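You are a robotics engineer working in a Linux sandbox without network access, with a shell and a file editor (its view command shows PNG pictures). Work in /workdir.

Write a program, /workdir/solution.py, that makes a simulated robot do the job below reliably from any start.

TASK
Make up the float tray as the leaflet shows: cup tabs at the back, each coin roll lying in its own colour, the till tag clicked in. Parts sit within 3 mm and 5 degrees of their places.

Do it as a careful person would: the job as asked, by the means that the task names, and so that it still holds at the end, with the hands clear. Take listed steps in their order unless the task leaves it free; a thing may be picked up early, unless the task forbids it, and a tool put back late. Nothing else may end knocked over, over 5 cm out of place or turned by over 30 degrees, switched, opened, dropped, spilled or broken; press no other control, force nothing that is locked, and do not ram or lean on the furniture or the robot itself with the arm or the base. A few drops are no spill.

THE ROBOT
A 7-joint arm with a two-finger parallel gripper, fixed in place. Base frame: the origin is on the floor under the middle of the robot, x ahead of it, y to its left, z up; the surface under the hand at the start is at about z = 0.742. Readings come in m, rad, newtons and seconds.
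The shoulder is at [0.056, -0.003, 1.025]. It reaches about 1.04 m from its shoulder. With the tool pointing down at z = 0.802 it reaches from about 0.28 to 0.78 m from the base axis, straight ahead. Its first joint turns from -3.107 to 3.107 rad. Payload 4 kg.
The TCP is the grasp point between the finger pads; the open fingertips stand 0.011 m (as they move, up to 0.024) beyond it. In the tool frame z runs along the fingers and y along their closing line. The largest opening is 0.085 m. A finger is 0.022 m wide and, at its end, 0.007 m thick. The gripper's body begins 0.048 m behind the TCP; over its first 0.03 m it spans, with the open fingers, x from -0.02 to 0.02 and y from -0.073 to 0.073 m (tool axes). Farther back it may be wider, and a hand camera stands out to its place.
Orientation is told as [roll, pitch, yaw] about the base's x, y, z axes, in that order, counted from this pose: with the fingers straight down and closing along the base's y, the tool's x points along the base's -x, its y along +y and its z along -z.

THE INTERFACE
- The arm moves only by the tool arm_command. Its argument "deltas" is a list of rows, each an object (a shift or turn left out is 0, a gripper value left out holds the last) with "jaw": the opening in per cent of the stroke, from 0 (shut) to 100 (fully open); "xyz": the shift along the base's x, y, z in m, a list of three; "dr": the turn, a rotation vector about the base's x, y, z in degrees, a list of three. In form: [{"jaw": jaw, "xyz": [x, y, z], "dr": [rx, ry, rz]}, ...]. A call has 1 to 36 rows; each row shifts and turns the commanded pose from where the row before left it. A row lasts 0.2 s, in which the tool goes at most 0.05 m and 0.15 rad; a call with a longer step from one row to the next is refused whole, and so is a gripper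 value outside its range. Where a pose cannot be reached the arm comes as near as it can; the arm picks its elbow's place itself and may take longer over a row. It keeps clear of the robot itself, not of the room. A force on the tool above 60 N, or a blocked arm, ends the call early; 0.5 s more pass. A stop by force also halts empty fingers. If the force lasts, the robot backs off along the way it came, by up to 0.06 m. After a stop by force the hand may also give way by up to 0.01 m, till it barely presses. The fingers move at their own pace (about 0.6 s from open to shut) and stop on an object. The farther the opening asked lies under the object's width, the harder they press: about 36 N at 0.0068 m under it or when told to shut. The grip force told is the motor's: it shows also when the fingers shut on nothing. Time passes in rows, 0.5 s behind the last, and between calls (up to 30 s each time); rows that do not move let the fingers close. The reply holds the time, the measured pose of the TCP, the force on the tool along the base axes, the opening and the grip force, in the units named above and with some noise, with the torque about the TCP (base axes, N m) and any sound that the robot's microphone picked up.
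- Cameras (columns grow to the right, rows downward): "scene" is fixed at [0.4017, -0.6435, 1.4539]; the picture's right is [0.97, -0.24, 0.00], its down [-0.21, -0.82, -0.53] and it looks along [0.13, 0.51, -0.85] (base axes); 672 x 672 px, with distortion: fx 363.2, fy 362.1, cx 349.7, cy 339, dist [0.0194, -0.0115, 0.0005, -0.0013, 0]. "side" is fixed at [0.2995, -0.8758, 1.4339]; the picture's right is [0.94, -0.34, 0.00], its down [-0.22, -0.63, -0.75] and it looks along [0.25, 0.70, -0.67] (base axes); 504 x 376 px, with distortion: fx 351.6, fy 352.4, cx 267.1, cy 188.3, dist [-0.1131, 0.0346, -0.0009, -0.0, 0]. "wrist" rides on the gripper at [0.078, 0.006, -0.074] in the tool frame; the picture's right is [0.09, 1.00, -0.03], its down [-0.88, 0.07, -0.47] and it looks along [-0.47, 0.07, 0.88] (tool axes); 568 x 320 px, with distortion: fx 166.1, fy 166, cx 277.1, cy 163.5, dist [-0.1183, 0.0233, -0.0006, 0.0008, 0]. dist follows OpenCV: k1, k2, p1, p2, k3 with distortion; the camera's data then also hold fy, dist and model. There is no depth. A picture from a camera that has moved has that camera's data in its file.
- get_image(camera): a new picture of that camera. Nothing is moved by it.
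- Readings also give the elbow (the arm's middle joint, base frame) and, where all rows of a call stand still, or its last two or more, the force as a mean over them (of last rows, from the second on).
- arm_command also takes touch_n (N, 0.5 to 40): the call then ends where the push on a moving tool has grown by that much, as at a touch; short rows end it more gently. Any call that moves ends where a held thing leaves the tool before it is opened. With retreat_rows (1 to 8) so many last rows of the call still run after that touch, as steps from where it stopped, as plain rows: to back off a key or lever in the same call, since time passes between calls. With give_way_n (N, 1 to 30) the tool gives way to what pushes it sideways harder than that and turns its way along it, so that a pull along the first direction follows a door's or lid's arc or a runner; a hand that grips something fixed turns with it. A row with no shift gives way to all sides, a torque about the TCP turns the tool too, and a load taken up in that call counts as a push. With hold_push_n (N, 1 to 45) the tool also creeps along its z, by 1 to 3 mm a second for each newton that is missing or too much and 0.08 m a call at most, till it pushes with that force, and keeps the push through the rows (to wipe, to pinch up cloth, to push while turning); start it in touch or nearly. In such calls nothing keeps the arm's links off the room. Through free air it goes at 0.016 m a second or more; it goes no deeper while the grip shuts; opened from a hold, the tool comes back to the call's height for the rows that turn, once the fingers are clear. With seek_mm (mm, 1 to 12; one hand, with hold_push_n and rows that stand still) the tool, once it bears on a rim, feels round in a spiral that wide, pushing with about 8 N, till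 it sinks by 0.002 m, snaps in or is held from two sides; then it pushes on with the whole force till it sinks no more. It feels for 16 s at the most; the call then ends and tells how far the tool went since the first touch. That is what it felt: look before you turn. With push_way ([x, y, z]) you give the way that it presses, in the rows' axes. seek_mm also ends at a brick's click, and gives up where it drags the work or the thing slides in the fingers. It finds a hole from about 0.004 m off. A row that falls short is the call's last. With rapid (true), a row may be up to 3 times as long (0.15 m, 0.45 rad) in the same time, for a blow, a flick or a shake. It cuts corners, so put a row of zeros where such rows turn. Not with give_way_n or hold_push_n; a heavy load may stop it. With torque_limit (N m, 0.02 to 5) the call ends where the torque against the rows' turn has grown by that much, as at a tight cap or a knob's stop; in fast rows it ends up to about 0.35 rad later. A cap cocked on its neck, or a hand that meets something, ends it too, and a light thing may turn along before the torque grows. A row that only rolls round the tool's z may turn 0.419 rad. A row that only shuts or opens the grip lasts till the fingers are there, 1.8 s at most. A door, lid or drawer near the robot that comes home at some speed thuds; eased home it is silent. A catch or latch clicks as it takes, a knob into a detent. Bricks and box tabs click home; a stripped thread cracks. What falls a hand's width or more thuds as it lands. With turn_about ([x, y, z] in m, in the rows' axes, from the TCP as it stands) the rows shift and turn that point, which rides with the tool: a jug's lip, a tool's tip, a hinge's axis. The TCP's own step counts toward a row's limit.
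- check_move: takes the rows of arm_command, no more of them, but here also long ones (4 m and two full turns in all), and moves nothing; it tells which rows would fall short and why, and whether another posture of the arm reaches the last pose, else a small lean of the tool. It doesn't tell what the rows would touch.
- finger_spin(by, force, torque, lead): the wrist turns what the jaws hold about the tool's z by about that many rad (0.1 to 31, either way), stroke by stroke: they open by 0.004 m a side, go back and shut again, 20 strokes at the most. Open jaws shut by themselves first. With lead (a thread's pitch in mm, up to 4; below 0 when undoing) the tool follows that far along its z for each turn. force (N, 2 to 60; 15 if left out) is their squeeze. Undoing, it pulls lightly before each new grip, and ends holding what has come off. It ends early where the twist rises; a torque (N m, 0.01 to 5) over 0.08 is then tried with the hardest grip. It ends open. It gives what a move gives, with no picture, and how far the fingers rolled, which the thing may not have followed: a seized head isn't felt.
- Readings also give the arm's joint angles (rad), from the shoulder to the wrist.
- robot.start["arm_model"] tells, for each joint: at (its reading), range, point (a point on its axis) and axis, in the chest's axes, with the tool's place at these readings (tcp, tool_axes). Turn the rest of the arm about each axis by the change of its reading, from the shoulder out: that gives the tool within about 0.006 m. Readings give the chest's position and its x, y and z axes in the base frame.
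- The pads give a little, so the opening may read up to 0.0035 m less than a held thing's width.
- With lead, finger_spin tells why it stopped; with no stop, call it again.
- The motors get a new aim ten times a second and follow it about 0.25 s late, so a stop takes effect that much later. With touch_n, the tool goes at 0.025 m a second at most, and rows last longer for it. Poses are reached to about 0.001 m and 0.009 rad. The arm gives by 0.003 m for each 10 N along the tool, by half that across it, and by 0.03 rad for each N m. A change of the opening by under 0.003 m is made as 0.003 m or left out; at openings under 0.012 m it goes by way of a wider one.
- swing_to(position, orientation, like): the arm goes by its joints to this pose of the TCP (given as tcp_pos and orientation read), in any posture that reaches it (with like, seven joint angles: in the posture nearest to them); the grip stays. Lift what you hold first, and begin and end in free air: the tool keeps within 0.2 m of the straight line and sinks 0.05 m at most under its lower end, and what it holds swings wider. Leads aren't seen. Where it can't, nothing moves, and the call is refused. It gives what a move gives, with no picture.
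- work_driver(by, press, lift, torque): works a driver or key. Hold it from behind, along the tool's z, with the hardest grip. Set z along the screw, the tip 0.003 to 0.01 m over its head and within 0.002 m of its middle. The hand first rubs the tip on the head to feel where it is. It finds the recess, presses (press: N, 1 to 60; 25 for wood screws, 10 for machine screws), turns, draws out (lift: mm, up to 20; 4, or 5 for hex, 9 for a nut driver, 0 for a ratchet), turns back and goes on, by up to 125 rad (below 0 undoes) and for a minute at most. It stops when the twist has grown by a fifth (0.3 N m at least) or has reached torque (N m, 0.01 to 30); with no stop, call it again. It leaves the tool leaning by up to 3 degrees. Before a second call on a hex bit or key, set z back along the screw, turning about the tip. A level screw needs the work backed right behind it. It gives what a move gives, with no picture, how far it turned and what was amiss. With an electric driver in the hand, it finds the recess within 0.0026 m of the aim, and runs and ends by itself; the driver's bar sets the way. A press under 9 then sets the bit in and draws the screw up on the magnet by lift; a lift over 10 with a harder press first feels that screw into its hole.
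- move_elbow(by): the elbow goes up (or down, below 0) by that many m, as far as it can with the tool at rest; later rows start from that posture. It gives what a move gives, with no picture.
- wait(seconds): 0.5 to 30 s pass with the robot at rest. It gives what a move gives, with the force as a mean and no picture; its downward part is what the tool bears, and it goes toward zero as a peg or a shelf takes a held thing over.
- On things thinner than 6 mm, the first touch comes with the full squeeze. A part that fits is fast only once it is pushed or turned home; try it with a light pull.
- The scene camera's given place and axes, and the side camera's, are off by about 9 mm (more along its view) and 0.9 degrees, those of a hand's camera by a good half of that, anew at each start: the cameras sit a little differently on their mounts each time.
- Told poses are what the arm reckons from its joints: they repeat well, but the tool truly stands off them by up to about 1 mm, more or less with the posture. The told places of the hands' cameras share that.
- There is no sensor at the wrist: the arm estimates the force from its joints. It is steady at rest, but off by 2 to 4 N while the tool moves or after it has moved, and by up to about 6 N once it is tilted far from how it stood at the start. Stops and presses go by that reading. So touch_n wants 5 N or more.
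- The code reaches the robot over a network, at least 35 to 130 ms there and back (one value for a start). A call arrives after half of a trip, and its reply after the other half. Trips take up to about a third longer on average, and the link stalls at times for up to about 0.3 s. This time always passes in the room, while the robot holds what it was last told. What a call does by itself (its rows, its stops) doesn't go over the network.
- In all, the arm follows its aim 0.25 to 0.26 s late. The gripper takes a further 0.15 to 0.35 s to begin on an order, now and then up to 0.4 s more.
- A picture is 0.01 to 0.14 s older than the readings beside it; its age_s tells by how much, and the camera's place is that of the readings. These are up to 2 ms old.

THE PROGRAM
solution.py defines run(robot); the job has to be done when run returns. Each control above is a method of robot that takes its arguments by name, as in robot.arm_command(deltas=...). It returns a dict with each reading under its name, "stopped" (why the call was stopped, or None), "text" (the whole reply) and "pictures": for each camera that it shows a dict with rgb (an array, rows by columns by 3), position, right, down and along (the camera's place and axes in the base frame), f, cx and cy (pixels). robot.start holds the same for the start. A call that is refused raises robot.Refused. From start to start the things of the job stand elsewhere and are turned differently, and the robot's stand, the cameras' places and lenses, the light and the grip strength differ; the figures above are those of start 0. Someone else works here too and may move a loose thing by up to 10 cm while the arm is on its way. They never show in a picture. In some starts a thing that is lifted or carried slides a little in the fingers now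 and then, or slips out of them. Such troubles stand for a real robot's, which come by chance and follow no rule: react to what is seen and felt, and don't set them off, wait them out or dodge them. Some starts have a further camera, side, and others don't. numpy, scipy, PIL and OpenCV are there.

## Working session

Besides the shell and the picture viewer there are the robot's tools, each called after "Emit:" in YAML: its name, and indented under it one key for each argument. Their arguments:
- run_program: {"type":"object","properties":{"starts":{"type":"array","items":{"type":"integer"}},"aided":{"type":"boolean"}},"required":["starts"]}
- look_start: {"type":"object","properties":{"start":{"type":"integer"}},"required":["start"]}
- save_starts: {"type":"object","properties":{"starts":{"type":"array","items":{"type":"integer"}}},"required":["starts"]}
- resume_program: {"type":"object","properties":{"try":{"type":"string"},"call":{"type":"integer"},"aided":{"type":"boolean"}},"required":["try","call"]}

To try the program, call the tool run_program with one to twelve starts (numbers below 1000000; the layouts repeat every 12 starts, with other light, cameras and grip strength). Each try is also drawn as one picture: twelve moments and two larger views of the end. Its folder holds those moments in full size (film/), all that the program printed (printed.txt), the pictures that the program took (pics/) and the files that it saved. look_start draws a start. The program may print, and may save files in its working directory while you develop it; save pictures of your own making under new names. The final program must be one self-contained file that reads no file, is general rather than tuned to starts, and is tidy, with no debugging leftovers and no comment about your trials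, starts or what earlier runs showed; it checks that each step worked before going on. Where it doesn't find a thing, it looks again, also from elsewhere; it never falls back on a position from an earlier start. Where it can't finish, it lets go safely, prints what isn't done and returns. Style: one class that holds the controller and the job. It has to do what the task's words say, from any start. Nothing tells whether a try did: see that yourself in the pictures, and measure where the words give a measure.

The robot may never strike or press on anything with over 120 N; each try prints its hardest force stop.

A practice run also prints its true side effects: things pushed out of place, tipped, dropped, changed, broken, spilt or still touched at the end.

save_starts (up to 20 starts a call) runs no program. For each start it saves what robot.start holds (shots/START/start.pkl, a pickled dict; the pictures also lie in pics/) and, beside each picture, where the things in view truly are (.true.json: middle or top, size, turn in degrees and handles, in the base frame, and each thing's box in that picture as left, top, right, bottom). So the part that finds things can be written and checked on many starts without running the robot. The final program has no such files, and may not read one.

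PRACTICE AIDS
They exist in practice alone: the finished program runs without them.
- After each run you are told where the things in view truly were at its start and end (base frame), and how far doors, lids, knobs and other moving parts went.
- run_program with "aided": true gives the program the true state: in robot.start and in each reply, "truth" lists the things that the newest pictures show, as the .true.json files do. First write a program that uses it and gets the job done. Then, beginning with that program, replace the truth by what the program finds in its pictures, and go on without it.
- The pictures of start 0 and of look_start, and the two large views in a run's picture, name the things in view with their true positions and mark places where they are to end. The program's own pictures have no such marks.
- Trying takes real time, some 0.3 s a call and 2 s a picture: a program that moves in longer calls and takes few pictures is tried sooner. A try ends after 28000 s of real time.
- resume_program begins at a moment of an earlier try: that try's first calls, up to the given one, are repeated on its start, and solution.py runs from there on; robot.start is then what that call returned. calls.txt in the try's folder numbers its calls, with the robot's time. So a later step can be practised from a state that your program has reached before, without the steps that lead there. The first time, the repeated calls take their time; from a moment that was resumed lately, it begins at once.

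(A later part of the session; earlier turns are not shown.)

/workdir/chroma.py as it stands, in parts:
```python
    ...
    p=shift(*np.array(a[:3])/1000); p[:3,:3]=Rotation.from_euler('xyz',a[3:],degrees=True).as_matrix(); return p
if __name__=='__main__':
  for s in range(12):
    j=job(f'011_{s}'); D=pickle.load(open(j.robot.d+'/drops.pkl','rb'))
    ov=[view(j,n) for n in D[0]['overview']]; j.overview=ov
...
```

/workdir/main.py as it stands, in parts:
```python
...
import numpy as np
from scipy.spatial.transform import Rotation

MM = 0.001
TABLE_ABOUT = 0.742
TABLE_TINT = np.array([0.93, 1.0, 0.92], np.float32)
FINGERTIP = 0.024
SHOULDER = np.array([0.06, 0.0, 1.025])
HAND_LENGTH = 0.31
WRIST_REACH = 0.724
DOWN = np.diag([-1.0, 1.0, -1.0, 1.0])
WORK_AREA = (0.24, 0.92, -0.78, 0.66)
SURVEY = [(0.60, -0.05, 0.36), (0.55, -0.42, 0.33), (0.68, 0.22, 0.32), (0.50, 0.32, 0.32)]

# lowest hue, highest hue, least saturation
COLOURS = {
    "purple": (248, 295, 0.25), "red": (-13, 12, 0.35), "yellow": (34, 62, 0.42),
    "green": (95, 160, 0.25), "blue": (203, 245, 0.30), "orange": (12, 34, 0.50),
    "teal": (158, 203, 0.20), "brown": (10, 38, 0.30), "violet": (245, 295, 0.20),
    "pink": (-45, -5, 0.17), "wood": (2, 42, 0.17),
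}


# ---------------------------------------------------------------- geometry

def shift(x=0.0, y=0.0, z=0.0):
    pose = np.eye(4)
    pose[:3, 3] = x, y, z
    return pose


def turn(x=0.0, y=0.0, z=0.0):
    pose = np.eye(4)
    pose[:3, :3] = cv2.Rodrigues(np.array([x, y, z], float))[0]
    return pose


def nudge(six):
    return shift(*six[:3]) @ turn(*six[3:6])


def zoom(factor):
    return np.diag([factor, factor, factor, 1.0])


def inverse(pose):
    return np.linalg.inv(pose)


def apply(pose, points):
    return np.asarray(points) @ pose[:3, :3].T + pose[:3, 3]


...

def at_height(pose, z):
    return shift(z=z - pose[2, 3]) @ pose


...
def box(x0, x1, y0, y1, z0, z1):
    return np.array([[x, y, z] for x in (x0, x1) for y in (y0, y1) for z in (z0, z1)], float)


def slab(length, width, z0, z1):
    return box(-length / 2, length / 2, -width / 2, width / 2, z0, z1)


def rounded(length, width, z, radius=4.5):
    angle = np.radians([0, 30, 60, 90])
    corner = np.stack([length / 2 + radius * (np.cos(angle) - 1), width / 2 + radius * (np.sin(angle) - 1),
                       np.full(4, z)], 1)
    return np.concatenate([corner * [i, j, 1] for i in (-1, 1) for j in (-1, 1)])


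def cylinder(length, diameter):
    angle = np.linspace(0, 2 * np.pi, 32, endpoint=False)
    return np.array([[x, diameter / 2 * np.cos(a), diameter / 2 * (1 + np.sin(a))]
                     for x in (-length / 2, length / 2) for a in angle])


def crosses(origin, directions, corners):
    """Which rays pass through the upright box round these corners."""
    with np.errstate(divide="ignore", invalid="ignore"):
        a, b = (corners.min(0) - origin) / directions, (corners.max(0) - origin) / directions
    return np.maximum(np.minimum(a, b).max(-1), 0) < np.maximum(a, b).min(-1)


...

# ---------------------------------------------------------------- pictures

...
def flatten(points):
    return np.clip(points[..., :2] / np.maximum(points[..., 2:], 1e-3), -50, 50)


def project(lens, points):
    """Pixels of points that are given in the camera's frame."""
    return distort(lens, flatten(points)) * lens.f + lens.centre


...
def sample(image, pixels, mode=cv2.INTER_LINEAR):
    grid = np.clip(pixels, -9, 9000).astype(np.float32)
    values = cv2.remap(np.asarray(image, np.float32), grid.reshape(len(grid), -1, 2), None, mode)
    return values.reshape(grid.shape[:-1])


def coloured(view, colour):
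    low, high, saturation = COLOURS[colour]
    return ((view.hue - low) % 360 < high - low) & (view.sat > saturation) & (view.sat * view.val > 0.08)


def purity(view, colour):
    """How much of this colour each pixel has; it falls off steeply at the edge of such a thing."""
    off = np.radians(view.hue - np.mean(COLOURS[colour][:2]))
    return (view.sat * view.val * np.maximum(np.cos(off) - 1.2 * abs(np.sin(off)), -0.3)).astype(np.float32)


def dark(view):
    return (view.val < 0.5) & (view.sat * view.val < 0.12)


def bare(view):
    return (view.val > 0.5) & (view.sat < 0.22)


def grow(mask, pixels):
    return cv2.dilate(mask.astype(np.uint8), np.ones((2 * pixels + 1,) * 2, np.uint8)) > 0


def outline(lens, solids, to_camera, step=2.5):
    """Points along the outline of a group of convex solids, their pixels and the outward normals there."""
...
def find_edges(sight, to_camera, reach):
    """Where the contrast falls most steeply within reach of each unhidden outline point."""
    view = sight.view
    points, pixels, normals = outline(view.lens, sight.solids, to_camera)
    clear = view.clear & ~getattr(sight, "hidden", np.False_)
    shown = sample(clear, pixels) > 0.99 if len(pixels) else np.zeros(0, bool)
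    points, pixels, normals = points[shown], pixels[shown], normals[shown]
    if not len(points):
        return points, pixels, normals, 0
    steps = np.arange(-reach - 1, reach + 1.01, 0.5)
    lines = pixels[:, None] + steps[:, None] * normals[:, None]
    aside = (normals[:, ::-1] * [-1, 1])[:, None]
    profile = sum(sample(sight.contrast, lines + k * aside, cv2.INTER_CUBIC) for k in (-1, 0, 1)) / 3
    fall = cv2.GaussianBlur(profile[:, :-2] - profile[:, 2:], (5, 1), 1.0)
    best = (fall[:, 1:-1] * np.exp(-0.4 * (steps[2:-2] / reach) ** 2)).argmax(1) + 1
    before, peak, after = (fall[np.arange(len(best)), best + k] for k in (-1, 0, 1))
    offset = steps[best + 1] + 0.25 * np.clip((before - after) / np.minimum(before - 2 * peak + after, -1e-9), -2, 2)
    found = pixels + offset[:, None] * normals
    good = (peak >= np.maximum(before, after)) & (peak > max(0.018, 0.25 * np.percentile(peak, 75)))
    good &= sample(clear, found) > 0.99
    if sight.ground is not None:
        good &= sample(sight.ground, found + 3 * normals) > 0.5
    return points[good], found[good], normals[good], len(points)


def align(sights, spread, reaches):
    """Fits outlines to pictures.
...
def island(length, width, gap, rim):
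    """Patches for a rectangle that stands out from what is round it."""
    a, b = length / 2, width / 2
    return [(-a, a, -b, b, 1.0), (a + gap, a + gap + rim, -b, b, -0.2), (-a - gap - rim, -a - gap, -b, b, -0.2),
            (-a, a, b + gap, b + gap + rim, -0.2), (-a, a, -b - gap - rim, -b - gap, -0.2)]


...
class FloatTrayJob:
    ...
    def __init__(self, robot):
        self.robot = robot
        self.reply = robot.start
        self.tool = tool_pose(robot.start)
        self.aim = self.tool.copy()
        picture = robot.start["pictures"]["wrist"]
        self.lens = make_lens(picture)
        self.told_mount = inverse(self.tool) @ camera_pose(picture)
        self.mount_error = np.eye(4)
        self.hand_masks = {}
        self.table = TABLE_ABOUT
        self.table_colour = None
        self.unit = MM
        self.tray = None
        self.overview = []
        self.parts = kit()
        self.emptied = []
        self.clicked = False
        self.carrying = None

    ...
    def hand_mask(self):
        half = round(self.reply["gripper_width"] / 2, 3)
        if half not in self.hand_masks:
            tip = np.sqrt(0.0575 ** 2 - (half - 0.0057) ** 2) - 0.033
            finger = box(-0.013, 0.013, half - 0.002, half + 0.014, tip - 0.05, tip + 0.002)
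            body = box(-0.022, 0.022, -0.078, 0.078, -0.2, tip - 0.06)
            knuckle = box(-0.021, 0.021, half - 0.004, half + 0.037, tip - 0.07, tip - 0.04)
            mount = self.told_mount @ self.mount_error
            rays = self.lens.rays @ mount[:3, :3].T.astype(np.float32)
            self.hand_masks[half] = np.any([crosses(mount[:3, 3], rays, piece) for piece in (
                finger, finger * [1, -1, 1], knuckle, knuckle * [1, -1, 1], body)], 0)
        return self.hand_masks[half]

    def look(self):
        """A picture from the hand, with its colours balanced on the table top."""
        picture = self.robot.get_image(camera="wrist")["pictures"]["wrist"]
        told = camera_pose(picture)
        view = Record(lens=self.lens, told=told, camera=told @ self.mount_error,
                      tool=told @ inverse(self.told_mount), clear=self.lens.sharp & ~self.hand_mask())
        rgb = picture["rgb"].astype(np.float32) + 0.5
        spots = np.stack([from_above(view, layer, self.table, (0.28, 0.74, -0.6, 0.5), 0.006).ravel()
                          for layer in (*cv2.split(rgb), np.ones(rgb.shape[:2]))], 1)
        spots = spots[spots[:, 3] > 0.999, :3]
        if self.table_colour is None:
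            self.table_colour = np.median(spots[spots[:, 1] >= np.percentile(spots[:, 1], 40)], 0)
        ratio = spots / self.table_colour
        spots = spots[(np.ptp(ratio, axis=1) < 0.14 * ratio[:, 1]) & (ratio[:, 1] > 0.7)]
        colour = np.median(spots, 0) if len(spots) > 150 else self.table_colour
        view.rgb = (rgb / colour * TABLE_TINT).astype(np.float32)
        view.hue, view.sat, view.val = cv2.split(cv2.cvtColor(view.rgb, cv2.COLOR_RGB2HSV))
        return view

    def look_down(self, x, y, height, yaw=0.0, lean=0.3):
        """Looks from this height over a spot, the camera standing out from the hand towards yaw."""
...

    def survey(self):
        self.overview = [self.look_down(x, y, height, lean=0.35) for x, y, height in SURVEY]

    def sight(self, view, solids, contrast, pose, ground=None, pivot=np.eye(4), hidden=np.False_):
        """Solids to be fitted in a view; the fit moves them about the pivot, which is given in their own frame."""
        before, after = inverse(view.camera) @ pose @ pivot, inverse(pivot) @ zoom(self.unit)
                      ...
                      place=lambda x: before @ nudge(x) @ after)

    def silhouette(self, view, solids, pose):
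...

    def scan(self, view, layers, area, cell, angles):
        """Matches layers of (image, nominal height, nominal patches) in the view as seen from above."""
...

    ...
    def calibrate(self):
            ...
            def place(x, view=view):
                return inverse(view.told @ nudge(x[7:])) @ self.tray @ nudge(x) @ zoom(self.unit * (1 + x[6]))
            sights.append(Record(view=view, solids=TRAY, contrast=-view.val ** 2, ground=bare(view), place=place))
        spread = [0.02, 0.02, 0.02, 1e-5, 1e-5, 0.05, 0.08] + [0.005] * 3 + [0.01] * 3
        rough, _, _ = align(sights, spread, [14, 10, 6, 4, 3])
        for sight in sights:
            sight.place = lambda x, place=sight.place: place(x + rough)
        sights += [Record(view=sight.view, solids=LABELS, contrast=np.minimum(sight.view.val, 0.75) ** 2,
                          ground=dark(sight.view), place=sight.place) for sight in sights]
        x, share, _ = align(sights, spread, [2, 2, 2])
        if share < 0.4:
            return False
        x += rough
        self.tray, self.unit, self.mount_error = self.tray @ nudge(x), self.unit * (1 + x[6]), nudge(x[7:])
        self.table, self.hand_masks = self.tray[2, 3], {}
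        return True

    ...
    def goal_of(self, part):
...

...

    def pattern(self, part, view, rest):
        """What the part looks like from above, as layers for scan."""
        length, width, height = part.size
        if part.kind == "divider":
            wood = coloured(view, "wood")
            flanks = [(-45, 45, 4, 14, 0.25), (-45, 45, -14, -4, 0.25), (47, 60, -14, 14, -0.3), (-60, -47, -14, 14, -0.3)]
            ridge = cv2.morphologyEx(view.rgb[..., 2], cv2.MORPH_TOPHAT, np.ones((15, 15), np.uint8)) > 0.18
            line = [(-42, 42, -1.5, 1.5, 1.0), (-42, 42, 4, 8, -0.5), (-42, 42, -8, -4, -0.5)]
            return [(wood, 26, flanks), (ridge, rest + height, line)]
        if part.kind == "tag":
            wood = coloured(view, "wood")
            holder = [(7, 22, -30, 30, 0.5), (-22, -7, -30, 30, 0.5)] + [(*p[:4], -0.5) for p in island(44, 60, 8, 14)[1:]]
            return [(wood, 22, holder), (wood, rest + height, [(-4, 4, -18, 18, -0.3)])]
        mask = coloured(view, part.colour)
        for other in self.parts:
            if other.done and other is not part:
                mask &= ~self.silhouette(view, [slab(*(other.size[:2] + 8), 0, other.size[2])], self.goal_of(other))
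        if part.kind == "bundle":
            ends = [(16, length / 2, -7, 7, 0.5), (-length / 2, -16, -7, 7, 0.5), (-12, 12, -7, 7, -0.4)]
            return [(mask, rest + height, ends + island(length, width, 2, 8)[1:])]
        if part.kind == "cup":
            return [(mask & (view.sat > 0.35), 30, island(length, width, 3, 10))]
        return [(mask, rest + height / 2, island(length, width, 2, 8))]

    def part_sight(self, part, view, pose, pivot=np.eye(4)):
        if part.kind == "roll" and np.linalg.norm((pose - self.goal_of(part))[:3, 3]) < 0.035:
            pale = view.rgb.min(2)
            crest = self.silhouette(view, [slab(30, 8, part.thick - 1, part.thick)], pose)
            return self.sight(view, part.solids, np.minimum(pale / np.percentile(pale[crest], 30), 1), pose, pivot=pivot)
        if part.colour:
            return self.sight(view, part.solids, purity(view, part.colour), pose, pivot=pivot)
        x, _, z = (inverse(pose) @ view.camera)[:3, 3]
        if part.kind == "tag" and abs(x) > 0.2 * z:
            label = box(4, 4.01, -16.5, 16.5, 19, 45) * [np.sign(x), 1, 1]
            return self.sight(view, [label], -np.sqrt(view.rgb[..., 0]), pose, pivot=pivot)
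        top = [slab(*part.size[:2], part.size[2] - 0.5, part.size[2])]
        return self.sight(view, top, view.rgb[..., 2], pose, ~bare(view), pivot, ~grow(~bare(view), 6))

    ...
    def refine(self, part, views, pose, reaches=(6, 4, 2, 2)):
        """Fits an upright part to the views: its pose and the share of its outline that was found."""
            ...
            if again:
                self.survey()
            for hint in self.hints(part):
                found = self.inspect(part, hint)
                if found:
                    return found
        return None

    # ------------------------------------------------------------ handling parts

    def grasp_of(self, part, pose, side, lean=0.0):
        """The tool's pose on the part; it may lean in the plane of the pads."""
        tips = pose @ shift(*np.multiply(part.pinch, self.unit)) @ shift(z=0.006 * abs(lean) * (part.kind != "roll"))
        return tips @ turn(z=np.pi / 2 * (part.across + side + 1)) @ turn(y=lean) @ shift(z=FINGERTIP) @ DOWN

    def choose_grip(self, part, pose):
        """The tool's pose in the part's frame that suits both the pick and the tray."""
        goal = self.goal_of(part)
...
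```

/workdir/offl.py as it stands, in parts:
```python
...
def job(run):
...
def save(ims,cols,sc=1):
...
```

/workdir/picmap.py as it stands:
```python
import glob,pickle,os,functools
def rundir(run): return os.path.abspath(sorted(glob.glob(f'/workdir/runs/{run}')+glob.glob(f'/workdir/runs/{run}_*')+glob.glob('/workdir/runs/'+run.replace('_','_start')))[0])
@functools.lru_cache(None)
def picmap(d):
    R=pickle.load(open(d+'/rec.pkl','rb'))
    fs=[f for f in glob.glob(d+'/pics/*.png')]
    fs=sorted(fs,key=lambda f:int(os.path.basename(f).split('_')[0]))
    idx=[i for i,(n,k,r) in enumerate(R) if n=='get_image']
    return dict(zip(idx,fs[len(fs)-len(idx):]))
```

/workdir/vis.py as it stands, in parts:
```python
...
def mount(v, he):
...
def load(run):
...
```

View /workdir/v/m.png

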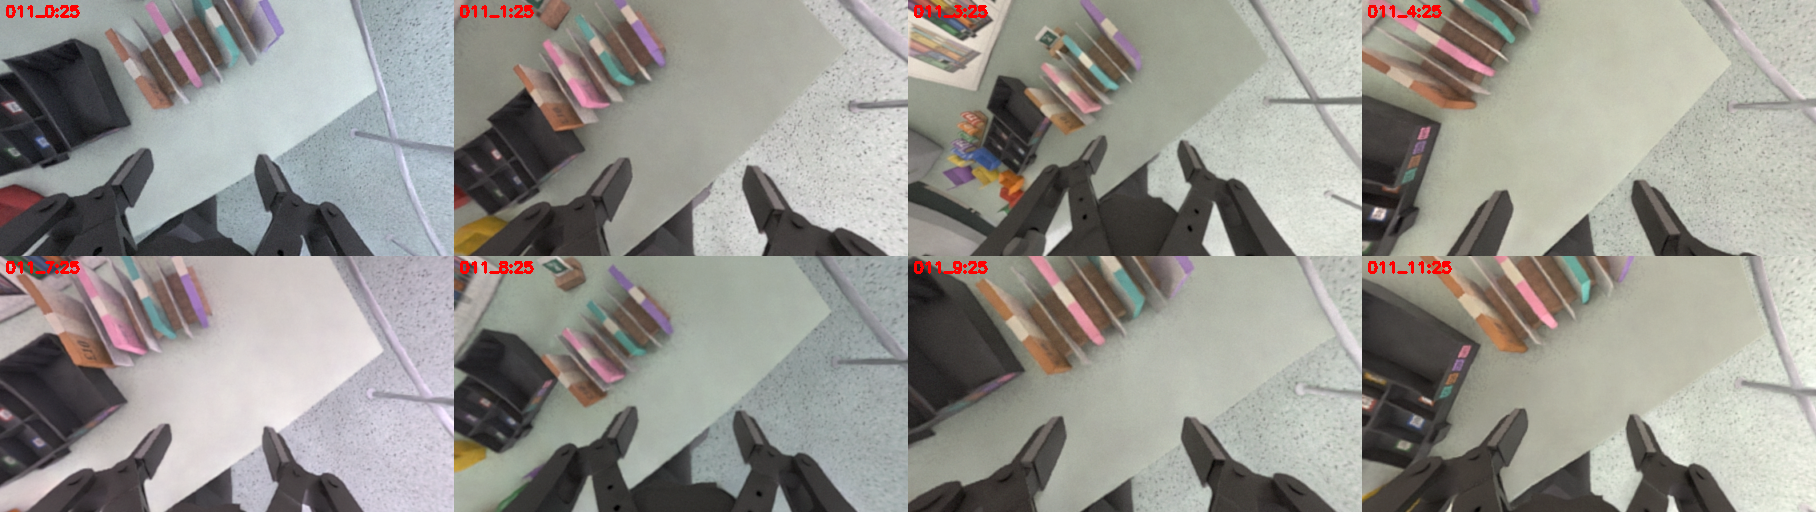

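```bash
cd /workdir && cat > edit1.py <<'E'
import re
s=open('main.py').read()
def rep(a,b,n=1):
    global s
    assert s.count(a)>=1,a
    s=s.replace(a,b) if n==0 else s.replace(a,b,n)
def between(a,b,new):
    global s
    i=s.index(a); k=s.index(b,i); s=s[:i]+new+s[k:]

between('MM = 0.001','# ---------------------------------------------------------------- geometry','''MM = 0.001
TABLE_ABOUT = 0.742
TABLE_TINT = np.array([0.93, 1.0, 0.92], np.float32)
FINGERTIP = 0.024
WIDE_OPEN = 0.085
SHOULDER = np.array([0.06, 0.0, 1.025])
UPPER_ARM, FOREARM, HAND_LENGTH = 0.421, 0.314, 0.31
WRIST_REACH = 0.724
DOWN = np.diag([-1.0, 1.0, -1.0, 1.0])
WORK_AREA = (0.24, 0.90, -0.70, 0.66)
SURVEY = [(0.60, -0.05, 0.36), (0.55, -0.42, 0.33), (0.68, 0.22, 0.32), (0.50, 0.32, 0.32)]

# lowest hue, highest hue, least saturation
COLOURS = {
    "purple": (248, 295, 0.25), "red": (-13, 12, 0.35), "yellow": (34, 62, 0.42),
    "green": (95, 160, 0.25), "blue": (203, 245, 0.30), "orange": (12, 34, 0.50),
    "teal": (158, 203, 0.20), "brown": (10, 38, 0.30), "violet": (245, 295, 0.20),
    "pink": (-45, -5, 0.17), "wood": (2, 42, 0.17), "label": (130, 190, 0.18),
}
# red and blue less green, as shares of the brightness
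TINTS = {
    "white": (0.0, -0.01), "table": (-0.075, -0.08), "cream": (0.04, -0.13), "pale teal": (-0.07, -0.07),
    "pale brown": (0.11, -0.13), "pale violet": (0.06, 0.045), "pale pink": (0.155, -0.02),
}


''')
between('def crosses(origin','# ---------------------------------------------------------------- pictures','''def entry(origin, directions, corners):
    """How far along each ray the upright box round these corners begins; infinite where the ray misses it."""
    with np.errstate(divide="ignore", invalid="ignore"):
        a, b = (corners.min(0) - origin) / directions, (corners.max(0) - origin) / directions
    near = np.maximum(np.minimum(a, b).max(-1), 0)
    return np.where(near < np.maximum(a, b).min(-1), near, np.inf)


# ---------------------------------------------------------------- the kit

TRAY = [box(-83.5, 83.5, -34.4, 151.5, 0, 24), box(-83.5, 83.5, -151.5, -34.4, 0, 45),
        box(-98.5, -83.5, 35.3, 78.7, 0, 21.5)]
TRAY_FLOOR = 4.8
SLOTS = [-64, -93, -122]
TRAY_WALLS = [slab(167, 303, 0, TRAY_FLOOR), TRAY[2],
              *(box(x, x + 2.5, -34.4, 151.5, 0, 24) for x in (-83.5, -1.25, 81)),
              *(box(x, x + 2.5, -151.5, -34.4, 0, 45) for x in (-83.5, 81)),
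              *(slab(167, 2.5, 0, 24 if y > 0 else 45) + [0, y, 0] for y in (150.25, 88, 26, -35.65, -150.25)),
              *(slab(7, 7, 0, 40) + [x, y, 0] for x in (-77.5, 77.5) for y in SLOTS)]
CELLS = {"purple": (41, 119), "red": (41, 57), "yellow": (41, -5),
         "green": (-41, 119), "blue": (-41, 57), "orange": (-41, -5)}
LABELS = [slab(26, 38, 5, 5.01) + [x, y, 0] for x, y in CELLS.values()]
CUP_RIM = TRAY_FLOOR + 32
CUP_TAB = box(34.5, 38.5, -19, 19, 31, 50)
CUP_WALLS = [CUP_TAB, slab(72, 51, 0, 2.5), *(slab(3, 55, 0, 32) + [x, 0, 0] for x in (-36.5, 36.5)),
             *(slab(75, 2.5, 0, 32) + [0, y, 0] for y in (-27, 27)),
             *(slab(72, 6, 0, 10) + [0, y, 0] for y in (-23, 23))]
# length, height, place in the tray
BUNDLES = {"teal": (125, 65, -49.9), "brown": (132, 69, -78.5), "violet": (139, 73, -107.5), "pink": (130, 68, -136.2)}
# length, diameter
ROLLS = {"purple": (50, 28.4), "red": (56, 23.4), "yellow": (53, 27.3),
         "green": (51, 21.4), "blue": (55, 24.5), "orange": (51, 25.9)}


def kit():
    """The parts in the leaflet's order.

    solids: convex pieces of the outline; walls: pieces that the fingers must miss; stand: the wood that the part
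    comes in, with its foot at the height seat; goal: its place in the tray; pinch: where the fingertips go;
    across: whether they close along its x; thick: the width gripped; loose: whether it may now lie in any way.
    """
    def part(kind, name, colour, looks, solids, **fields):
        corners = np.concatenate(solids)
        usual = dict(walls=solids, corners=corners, size=np.ptp(corners, axis=0), stand=None, seat=8, across=False,
                     two_way=True, pose=None, home=None, loose=False, done=False)
        return Record(kind=kind, name=name, colour=colour, looks=looks, solids=solids, **{**usual, **fields})

    rack = slab(90, 40, 0, 26)
    parts = [part("divider", f"divider {i + 1}", None, ("white",), [slab(159, 3, 0, 46)],
                  stand=rack, goal=(0, y, TRAY_FLOOR), pinch=(0, 0, 35.5), thick=3)
             for i, y in enumerate(SLOTS)]
    parts += [part("bundle", f"{colour} bundle", colour, (colour, f"pale {colour}", "cream"), [slab(length, 14, 0, top)],
                   stand=rack, goal=(0, y, TRAY_FLOOR), pinch=(0, 0, top - 14.5), thick=14)
              for colour, (length, top, y) in BUNDLES.items()]
    cup = [np.concatenate([rounded(72.5, 51.5, 0), rounded(77, 57, 32)]), CUP_TAB]
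    parts += [part("cup", f"{colour} cup", colour, (colour,), cup, walls=CUP_WALLS, seat=0,
                   goal=(*cell, TRAY_FLOOR), pinch=(36.5, 0, 35), thick=4, across=True, two_way=False)
              for colour, cell in CELLS.items()]
    parts += [part("roll", f"{colour} roll", colour, (colour,), [cylinder(length, diameter)], stand=slab(44, 47, 0, 9),
                   goal=(*CELLS[colour], TRAY_FLOOR + 2.5), pinch=(0, 0, diameter / 2 - 4), thick=diameter)
              for colour, (length, diameter) in ROLLS.items()]
    parts.append(part("tag", "till tag", None, ("white", "label"), [slab(8, 36, 0, 48)], stand=slab(44, 60, 0, 22),
                      goal=(-91.3, 57, 5.5), pinch=(0, 0, 33), thick=36))
    return parts


''')
between('def coloured(view','def purity','''def coloured(view, colour):
    if colour == "black":
        return (view.val < 0.5) & (view.sat * view.val < 0.12)
    if colour in TINTS:
        return (np.linalg.norm(view.tint - np.float32(TINTS[colour]), axis=2) < 0.055) & (view.val > 0.42)
    low, high, saturation = COLOURS[colour]
    return ((view.hue - low) % 360 < high - low) & (view.sat > saturation) & (view.sat * view.val > 0.08)


def resembles(view, colours):
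    """Where any of these colours shows, with print and seams filled in."""
    return ~grow(~grow(np.any([coloured(view, colour) for colour in colours], 0), 2), 2)


''')
between('def dark(view)','def bare','')
rep('dark(view)','coloured(view, "black")'); rep('dark(sight.view)','coloured(sight.view, "black")')
rep('np.any([crosses(mount[:3, 3], rays, piece) for piece in (','np.any([entry(mount[:3, 3], rays, piece) < np.inf for piece in (')
rep('''cv2.COLOR_RGB2HSV))
''','''cv2.COLOR_RGB2HSV))
        soft = cv2.GaussianBlur(view.rgb, (0, 0), 0.7)
        view.tint = (soft[..., ::2] - soft[..., 1:2]) / soft.mean(2, keepdims=True)
''')
rep('''    def survey(self):
        self.overview = [self.look_down(x, y, height, lean=0.35) for x, y, height in SURVEY]

''','')
between('    def pattern(self','    def part_sight','''    def pattern(self, part, view):
        """What the part looks like from above as it comes, as layers for scan."""
        length, width, height = part.size
        top, wood = part.seat + height, coloured(view, "wood")
        if part.kind == "divider":
            flanks = [(-45, 45, 4, 14, 0.25), (-45, 45, -14, -4, 0.25), (47, 60, -14, 14, -0.3), (-60, -47, -14, 14, -0.3)]
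            ridge = cv2.morphologyEx(view.rgb[..., 2], cv2.MORPH_TOPHAT, np.ones((15, 15), np.uint8)) > 0.18
            ridge &= self.silhouette(view, [slab(260, 36, height, height + 1)], part.pose)
            line = [(-42, 42, -1.5, 1.5, 1.0), (-42, 42, 4, 8, -0.5), (-42, 42, -8, -4, -0.5)]
            return [(wood, 26, flanks), (ridge, top, line)]
        mask = coloured(view, part.colour or "wood")
        for other in self.parts:
            if other is not part and other.pose is not None:
                mask &= ~self.silhouette(view, [slab(*(other.size[:2] + 6), 0, other.size[2])], other.pose)
        if part.kind == "tag":
            holder = [(7, 22, -30, 30, 0.5), (-22, -7, -30, 30, 0.5)]
            beside = [(*patch[:4], -0.5) for patch in island(44, 60, 8, 14)[1:]]
            return [(mask, 22, holder), (wood, 22, beside), (wood, top, [(-4, 4, -18, 18, -0.3)])]
        if part.kind == "bundle":
            ends = [(16, length / 2, -7, 7, 0.5), (-length / 2, -16, -7, 7, 0.5), (-12, 12, -7, 7, -0.4)]
            return [(mask, top, ends + island(length, width, 2, 8)[1:])]
        if part.kind == "cup":
            return [(mask & (view.sat > 0.35), 30, island(length, width, 3, 10))]
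        return [(mask, top - height / 2, island(length, width, 2, 8))]

    def spot(self, part):
        """The likeliest pose of the part on which two views of the overview agree, as they do not on the leaflet."""
        best = (0.2, None)
        for view in self.overview:
            score, pose = self.scan(view, self.pattern(part, view), WORK_AREA, 0.003, np.radians(np.arange(-90, 90, 6)))
            pose = pose @ shift(z=part.seat * self.unit)
            areas = [self.silhouette(each, part.solids, pose) & each.clear for each in self.overview]
            shares = [resembles(each, part.looks)[area].mean() for each, area in zip(self.overview, areas) if area.sum() > 30]
            score *= min(1.0, 0.2 + 1.5 * sorted(shares)[-2]) if len(shares) > 1 else 0.7
            if score > best[0]:
                best = (score, self.refine(part, [view], pose, (3, 2))[0] if part.kind == "bundle" else pose)
        self.debug = best[0]
        return best[1]

    def slot_dividers(self):
        """Expects the dividers that are still in the rack in the slots between the bundles."""
        bundles = [part.pose for part in self.parts if part.kind == "bundle" and not part.loose and part.pose is not None]
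        if not bundles:
            return
        middle = np.median([pose[:3, 3] for pose in bundles], 0)
        slots = []
        for pose in sorted((pose @ shift(y=k * 35 * self.unit) for pose in bundles for k in (1, -1)),
                           key=lambda pose: abs(apply(inverse(pose), middle)[1])):
            if all(abs((inverse(other) @ pose)[1, 3]) > 0.02 for other in slots + bundles):
                slots.append(pose @ shift(x=apply(inverse(pose), middle)[0]))
        slots = sorted(slots[:len(SLOTS)], key=lambda pose: distance(pose, self.tray))
        for part, pose in zip(self.parts, slots):
            if not part.loose:
                part.pose = pose

    def take_stock(self):
        """Notes from the overview where the parts are that have not been handled."""
        waiting = [part for part in self.parts if not part.loose]
        for part in waiting:
            part.pose = None
        for part in sorted(waiting, key=lambda part: part.kind != "cup"):
            if part.kind != "divider":
                part.pose = self.spot(part)
        self.slot_dividers()
        for part in waiting:
            part.home = part.pose if part.home is None else part.home

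    def survey(self):
        self.overview = [self.look_down(x, y, height, lean=0.35) for x, y, height in SURVEY]
        self.take_stock()

''')
rep('def at_height(pose, z):','''def distance(a, b):
    return np.linalg.norm((a - b)[:2, 3])


def at_height(pose, z):''')
rep('''    # ------------------------------------------------------------ handling parts
''','''    # ------------------------------------------------------------ finding a part that lies in any way

    def blocks(self, pose, solids, looks=("table",)):
        """The boxes round these solids, each as its middle pose and its half sizes."""
        return [Record(pose=pose @ shift(*(solid.min(0) + solid.max(0)) / 2 * self.unit),
                       half=np.ptp(solid, axis=0) / 2 * self.unit, looks=looks) for solid in solids]

    def surroundings(self, part):
        """All that is known to stand on the table but this part."""
        things = self.blocks(self.tray, TRAY_WALLS, ("black",))
        for colour, label in zip(CELLS, LABELS):
            things += self.blocks(self.tray, [label], (colour, "white"))
        for other in self.parts:
            if other.stand is not None and other.home is not None:
                things += self.blocks(at_height(other.home, self.table), [other.stand], ("wood",))
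            if other is not part and other.pose is not None:
                things += self.blocks(other.pose, other.walls, other.looks + ("white",) * (other.kind != "cup"))
        return things

    def weigh(self, part, view, things):
        """Notes in the view how far off the known things are, and which pixels speak for the part or against it."""
        rays = self.lens.rays
        view.depth = (self.table - view.camera[2, 3]) / np.minimum(rays @ view.camera[2, :3], -0.01)
        kinds = [("table",)] + list({thing.looks for thing in things})
        owner = np.zeros(view.depth.shape, int)
        for thing in things:
            corners = box(*np.outer(thing.half, [-1, 1]).ravel())
            camera = inverse(thing.pose) @ view.camera
            flat = flatten(apply(inverse(camera), corners))
            window = np.nonzero(cv2.inRange(rays, (*flat.min(0), 1), (*flat.max(0), 1)))
            depth = entry(camera[:3, 3], rays[window] @ camera[:3, :3].T, corners)
            owner[window] = np.where(depth < view.depth[window], kinds.index(thing.looks), owner[window])
            view.depth[window] = np.minimum(depth, view.depth[window])
        explained = np.any([grow(owner == k, 2) & resembles(view, kinds[k]) for k in np.unique(owner)], 0)
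        view.own = resembles(view, part.looks)
        view.votes = np.where(view.own, np.where(explained, 0.0, 1.0), -1.0) * view.clear

    def votes_at(self, views, points):
        """The mean vote of the views that have a free sight of each point; a point hidden from all counts against."""
        total, count = -0.15, 0.5
        for view in views:
            seen = apply(inverse(view.camera), points)
            pixels = project(self.lens, seen)
            free = (seen[..., 2] < sample(view.depth, pixels, cv2.INTER_NEAREST) + 0.003) * sample(view.clear, pixels)
            total, count = total + free * sample(np.minimum(view.votes, 1.6 * view.votes), pixels), count + free
        return total / count

    def propose(self, part, views, middle):
        """Poses that put the part where the votes are for it, climbed to from many random beginnings."""
        random, cell = np.random.default_rng(0), 0.003
        origin = np.array([middle[0] - 0.2, middle[1] - 0.2, self.table - 1.5 * cell])
        votes = self.votes_at(views, origin + cell * np.moveaxis(np.indices((134, 134, 46), np.float32), 0, -1))
        weight = ndimage.uniform_filter(np.maximum(votes, 0), 5).clip(0).ravel().astype(float) ** 0.7 + 1e-12
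        centre = np.array([0, 0, part.size[2] / 2]) * self.unit
        inner = np.concatenate([random.dirichlet(np.full(len(solid), 1 / len(solid)), count) @ solid
                                for solid, count in zip(part.solids, (100, 25))]) * self.unit - centre
        outer = inner[:60] / abs(inner[:60] / (part.size / 2 * self.unit + 0.008)).max(1, keepdims=True)
        points = np.concatenate([inner, outer])

        def merit(places, turns):
            spots = (points @ turns.as_matrix().transpose(0, 2, 1) + places[:, None] - origin) / cell
            values = ndimage.map_coordinates(votes, np.moveaxis(spots, -1, 0), order=1, cval=-1.5)
            return values[:, :len(inner)].mean(1) - np.maximum(values[:, len(inner):], 0).mean(1)

        count = 2400
        places = origin + cell * np.stack(np.unravel_index(random.choice(votes.size, count, p=weight / weight.sum()), votes.shape), 1)
        angles = random.uniform(-np.pi, np.pi, (count, 3))
        angles[::2, :2] = np.round(angles[::2, :2] / (np.pi / 2)) * np.pi / 2
        turns = Rotation.from_euler("xyz", angles)
        merits = merit(places, turns)
        for lap, stride in enumerate(np.geomspace(0.012, 0.001, 160)):
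            if lap % 40 == 20:
                keep = np.argsort(-merits)[:int(0.45 * len(merits))]
                places, turns, merits = places[keep], turns[keep], merits[keep]
            steps = stride * random.normal(size=(len(merits), 6)) * (random.random((len(merits), 6)) < 0.4)
            tried = places + turns.apply(steps[:, :3]), turns * Rotation.from_rotvec(30 * steps[:, 3:])
            gained = merit(*tried)
            better = gained > merits
            places[better], merits[better] = tried[0][better], gained[better]
            turns = Rotation.from_quat(np.where(better[:, None], tried[1].as_quat(), turns.as_quat()))
        poses = []
        for k in np.argsort(-merits):
            pose = nudge([*places[k], *turns[k].as_rotvec()])
            if all(distance(pose, other) > 0.015 or abs(np.diag(inverse(other) @ pose)).min() < 0.95 for other in poses):
                poses.append(pose)
        flips = [np.eye(4)] + [turn(*axis) for axis in np.pi * np.eye(3)] * (part.kind == "cup")
        return [pose @ flip @ shift(*-centre) for pose in poses[:12 // len(flips) + 1] for flip in flips]

    def agreement(self, part, views, pose):
        """How well the pose covers the votes for the part, and nothing else."""
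        inside = area = beside = rim = 0
        for view in views:
            camera = zoom(1 / self.unit) @ inverse(pose) @ view.camera
            shape = self.silhouette(view, part.solids, pose) & view.clear
            depth = entry(camera[:3, 3], self.lens.rays[shape] @ camera[:3, :3].T, part.corners)
            halo = grow(shape, 4) & ~grow(shape, 1)
            inside, area = inside + view.votes[shape][depth < view.depth[shape] + 0.003].sum(), area + shape.sum()
            beside, rim = beside + (view.votes[halo] > 0).sum(), rim + halo.sum()
        return inside / max(area, 1) - beside / max(rim, 1)

    def polish(self, part, views, pose):
        """Fits the part's outline to the views, free in all ways."""
        pivot = shift(z=part.size[2] / 2 * self.unit)
        sights = [self.sight(view, part.solids, cv2.GaussianBlur(np.float32(view.own), (0, 0), 0.8), pose, pivot=pivot)
                  for view in views]
        x, _, _ = align(sights, [0.003] * 3 + [0.08] * 3, [5, 3, 2])
        return pose @ pivot @ nudge(x) @ inverse(pivot)

    def right_way_up(self, part, views, pose):
        """Of the poses with the same outline, the one that suits the print, or else the most upright one."""
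        pivot = shift(z=part.size[2] / 2 * self.unit)
        spins = {"roll": [np.arctan2(-pose[2, 1], pose[2, 2])], "cup": [0]}.get(part.kind, [0, np.pi])
        ways = [pose @ pivot @ turn(x=spin) @ inverse(pivot) for spin in spins]

        def printed(way):
            total = 0
            for view in views:
                x, y, _ = np.sign((inverse(way) @ view.camera)[:3, 3])
                patch = box(4 * x, 4.1 * x, -16, 16, 29, 45) if part.kind == "tag" else box(18 * y, 60 * y, 7 * y, 7.1 * y, 5, 60)
                total += (self.silhouette(view, [patch], way) & coloured(view, part.colour or "label")).sum()
            return total

        return max(ways, key=printed if part.kind in ("bundle", "tag") else lambda way: way[2, 2])

    def recognise(self, part, views, middle):
        things = self.surroundings(part)
        for view in views:
            self.weigh(part, view, things)
        expected = [pose for pose in (part.pose, part.home, self.goal_of(part))
                    if pose is not None and distance(pose, shift(*middle)) < 0.15]
        poses = [self.polish(part, views, pose) for pose in expected + self.propose(part, views, middle)]
        scores = [self.agreement(part, views, pose) for pose in poses]
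        self.debug = np.round(scores, 2).tolist()
        return self.right_way_up(part, views, poses[np.argmax(scores)]) if max(scores) > 0.08 else None

    # ------------------------------------------------------------ handling parts
''')
rep('from scipy.spatial','from scipy import ndimage\nfrom scipy.spatial')
rep('''    points, pixels, normals = points[shown], pixels[shown], normals[shown]
''','''    if hasattr(view, "depth") and len(pixels):
        shown &= apply(to_camera, points)[:, 2] < sample(view.depth, pixels, cv2.INTER_NEAREST) + 0.006
    points, pixels, normals = points[shown], pixels[shown], normals[shown]
''')
open('main.py','w').write(s)
E
python3 edit1.py && cat > tloc.py <<'E'
import sys,time,re
from offl import *
from multiprocessing import Pool
cv2.setNumThreads(1)
def f(a):
    e=Rotation.from_matrix(a[:3,:3]).as_euler('xyz',degrees=True); return '<%.0f %.0f %.0f|%.0f %.0f %.0f>'%(*a[:3,3]*1000,*e)
def tile(j,p,v,pose,txt,R=None):
    im=cv2.resize(np.clip(v.rgb*0.8,0,1)**0.8,None,fx=2,fy=2,interpolation=cv2.INTER_CUBIC)
    px=outline(v.lens,p.solids,inverse(v.camera)@pose@zoom(j.unit),4)[1]*2+.5
    for q in px: cv2.circle(im,(int(round(q[0])),int(round(q[1]))),1,(1,1,0) if p.colour!='yellow' else (0,1,1),-1)
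    c=(px.min(0)+px.max(0))/2; r=int(max(np.ptp(px,axis=0))/2+22)
    t=cv2.resize(cv2.getRectSubPix(im,(2*r,2*r),tuple(map(float,c))),(150,150),interpolation=cv2.INTER_AREA)
    cv2.putText(t,txt,(2,10),0,.35,(1,0,0),1); return t
def one(a):
    s,k=a
    j=job(f'011_{s}'); D=pickle.load(open(j.robot.d+'/drops.pkl','rb')); d=D[k]
    j.overview=[view(j,n) for n in D[0]['overview']]; j.take_stock()
    vs=[view(j,n) for n in d['views']]
    for p in j.parts:
        if p.name in d['done']: p.pose=j.goal_of(p)
        elif p.name in [x['name'] for x in D[:k+1]]: p.pose=None
    p=j.P[d['name']]; t=time.time(); pose=j.recognise(p,vs,d['at'][:3,3]); sc=j.debug
    q=pose if pose is not None else at_height(d['at'],j.table)
    return '%d,%d %s %s ctr %s best %.2f(%d) %.0fs'%(s,k,p.name,pose is not None and f(shift(z=-j.table)@pose),np.round(apply(q,[0,0,p.size[2]/2*j.unit]),3),max(sc),np.argmax(sc),time.time()-t),[tile(j,p,vs[i],q,'%d,%d %.2f'%(s,k,max(sc))) for i in (0,3)]
if __name__=='__main__':
    L=[(s,k) for s in range(12) for k,d in enumerate(pickle.load(open(f'runs/011_start{s}/drops.pkl','rb'))) if (any(w in d['name'] for w in sys.argv[1:]) or f'{s},{k}' in sys.argv) and (s,k) not in ((0,3),(0,4))]
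    R=Pool(os.cpu_count()).map(one,L,1)
    print('\n'.join(r[0] for r in R)); save(sum((r[1] for r in R),[]),min(12,2*len(R)))
E
nproc; time OMP_NUM_THREADS=1 python3 tloc.py divider bundle cup
```

```text
2
0,0 divider 2 <489 -318 -2|-73 0 -21> ctr [ 0.497 -0.297  0.746] best 0.68(1) 2s
0,1 yellow cup <623 -67 34|5 -27 69> ctr [ 0.621 -0.078  0.798] best 0.90(1) 3s
1,0 teal bundle <508 -366 9|-2 -2 -11> ctr [ 0.507 -0.365  0.776] best 0.43(0) 3s
1,1 green cup <431 189 -3|1 0 98> ctr [0.432 0.189 0.757] best 0.93(1) 2s
2,0 pink bundle <540 -306 5|-5 0 -15> ctr [ 0.541 -0.303  0.777] best 0.44(1) 2s
2,1 green cup <574 -26 15|-0 -17 -15> ctr [ 0.567 -0.023  0.776] best 0.70(1) 3s
3,0 divider 1 False ctr [ 0.474 -0.328  0.775] best -0.00(3) 2s
3,1 green cup <520 129 4|-1 0 3> ctr [0.52  0.13  0.782] best 0.65(0) 2s
4,0 pink bundle <554 -353 30|90 -0 -172> ctr [ 0.549 -0.319  0.777] best 0.44(2) 2s
5,0 teal bundle <567 -139 6|3 -0 -180> ctr [ 0.567 -0.137  0.788] best 0.44(0) 3s
6,0 divider 1 <718 -118 8|2 4 -85> ctr [ 0.717 -0.119  0.781] best 0.54(12) 3s
7,0 divider 2 <710 -413 66|-51 68 84> ctr [ 0.693 -0.397  0.806] best 0.20(13) 2s
7,1 blue cup <524 186 -1|1 1 123> ctr [0.524 0.187 0.759] best 0.91(1) 3s
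8,0 brown bundle <587 -84 5|3 1 2> ctr [ 0.588 -0.085  0.777] best 0.48(0) 2s
8,1 red cup <546 158 31|31 -33 -5> ctr [0.534 0.147 0.788] best 0.91(5) 3s
9,0 divider 2 <738 -334 8|-1 -7 88> ctr [ 0.738 -0.337  0.767] best 0.55(5) 3s
9,1 orange cup <547 -17 34|0 30 75> ctr [ 0.551 -0.004  0.793] best 0.89(4) 3s
10,0 divider 1 <705 -181 89|32 -1 -88> ctr [ 0.692 -0.181  0.849] best 0.46(1) 2s
10,1 blue cup <442 206 37|1 86 160> ctr [0.418 0.215 0.779] best 0.85(2) 3s
11,0 brown bundle <558 -162 7|5 -1 15> ctr [ 0.559 -0.165  0.776] best 0.53(1) 3s
11,1 blue cup <537 164 -2|1 -0 3> ctr [0.537 0.164 0.758] best 0.95(1) 3s
real	2m27.073s
user	4m36.127s
sys	0m1.964s
```

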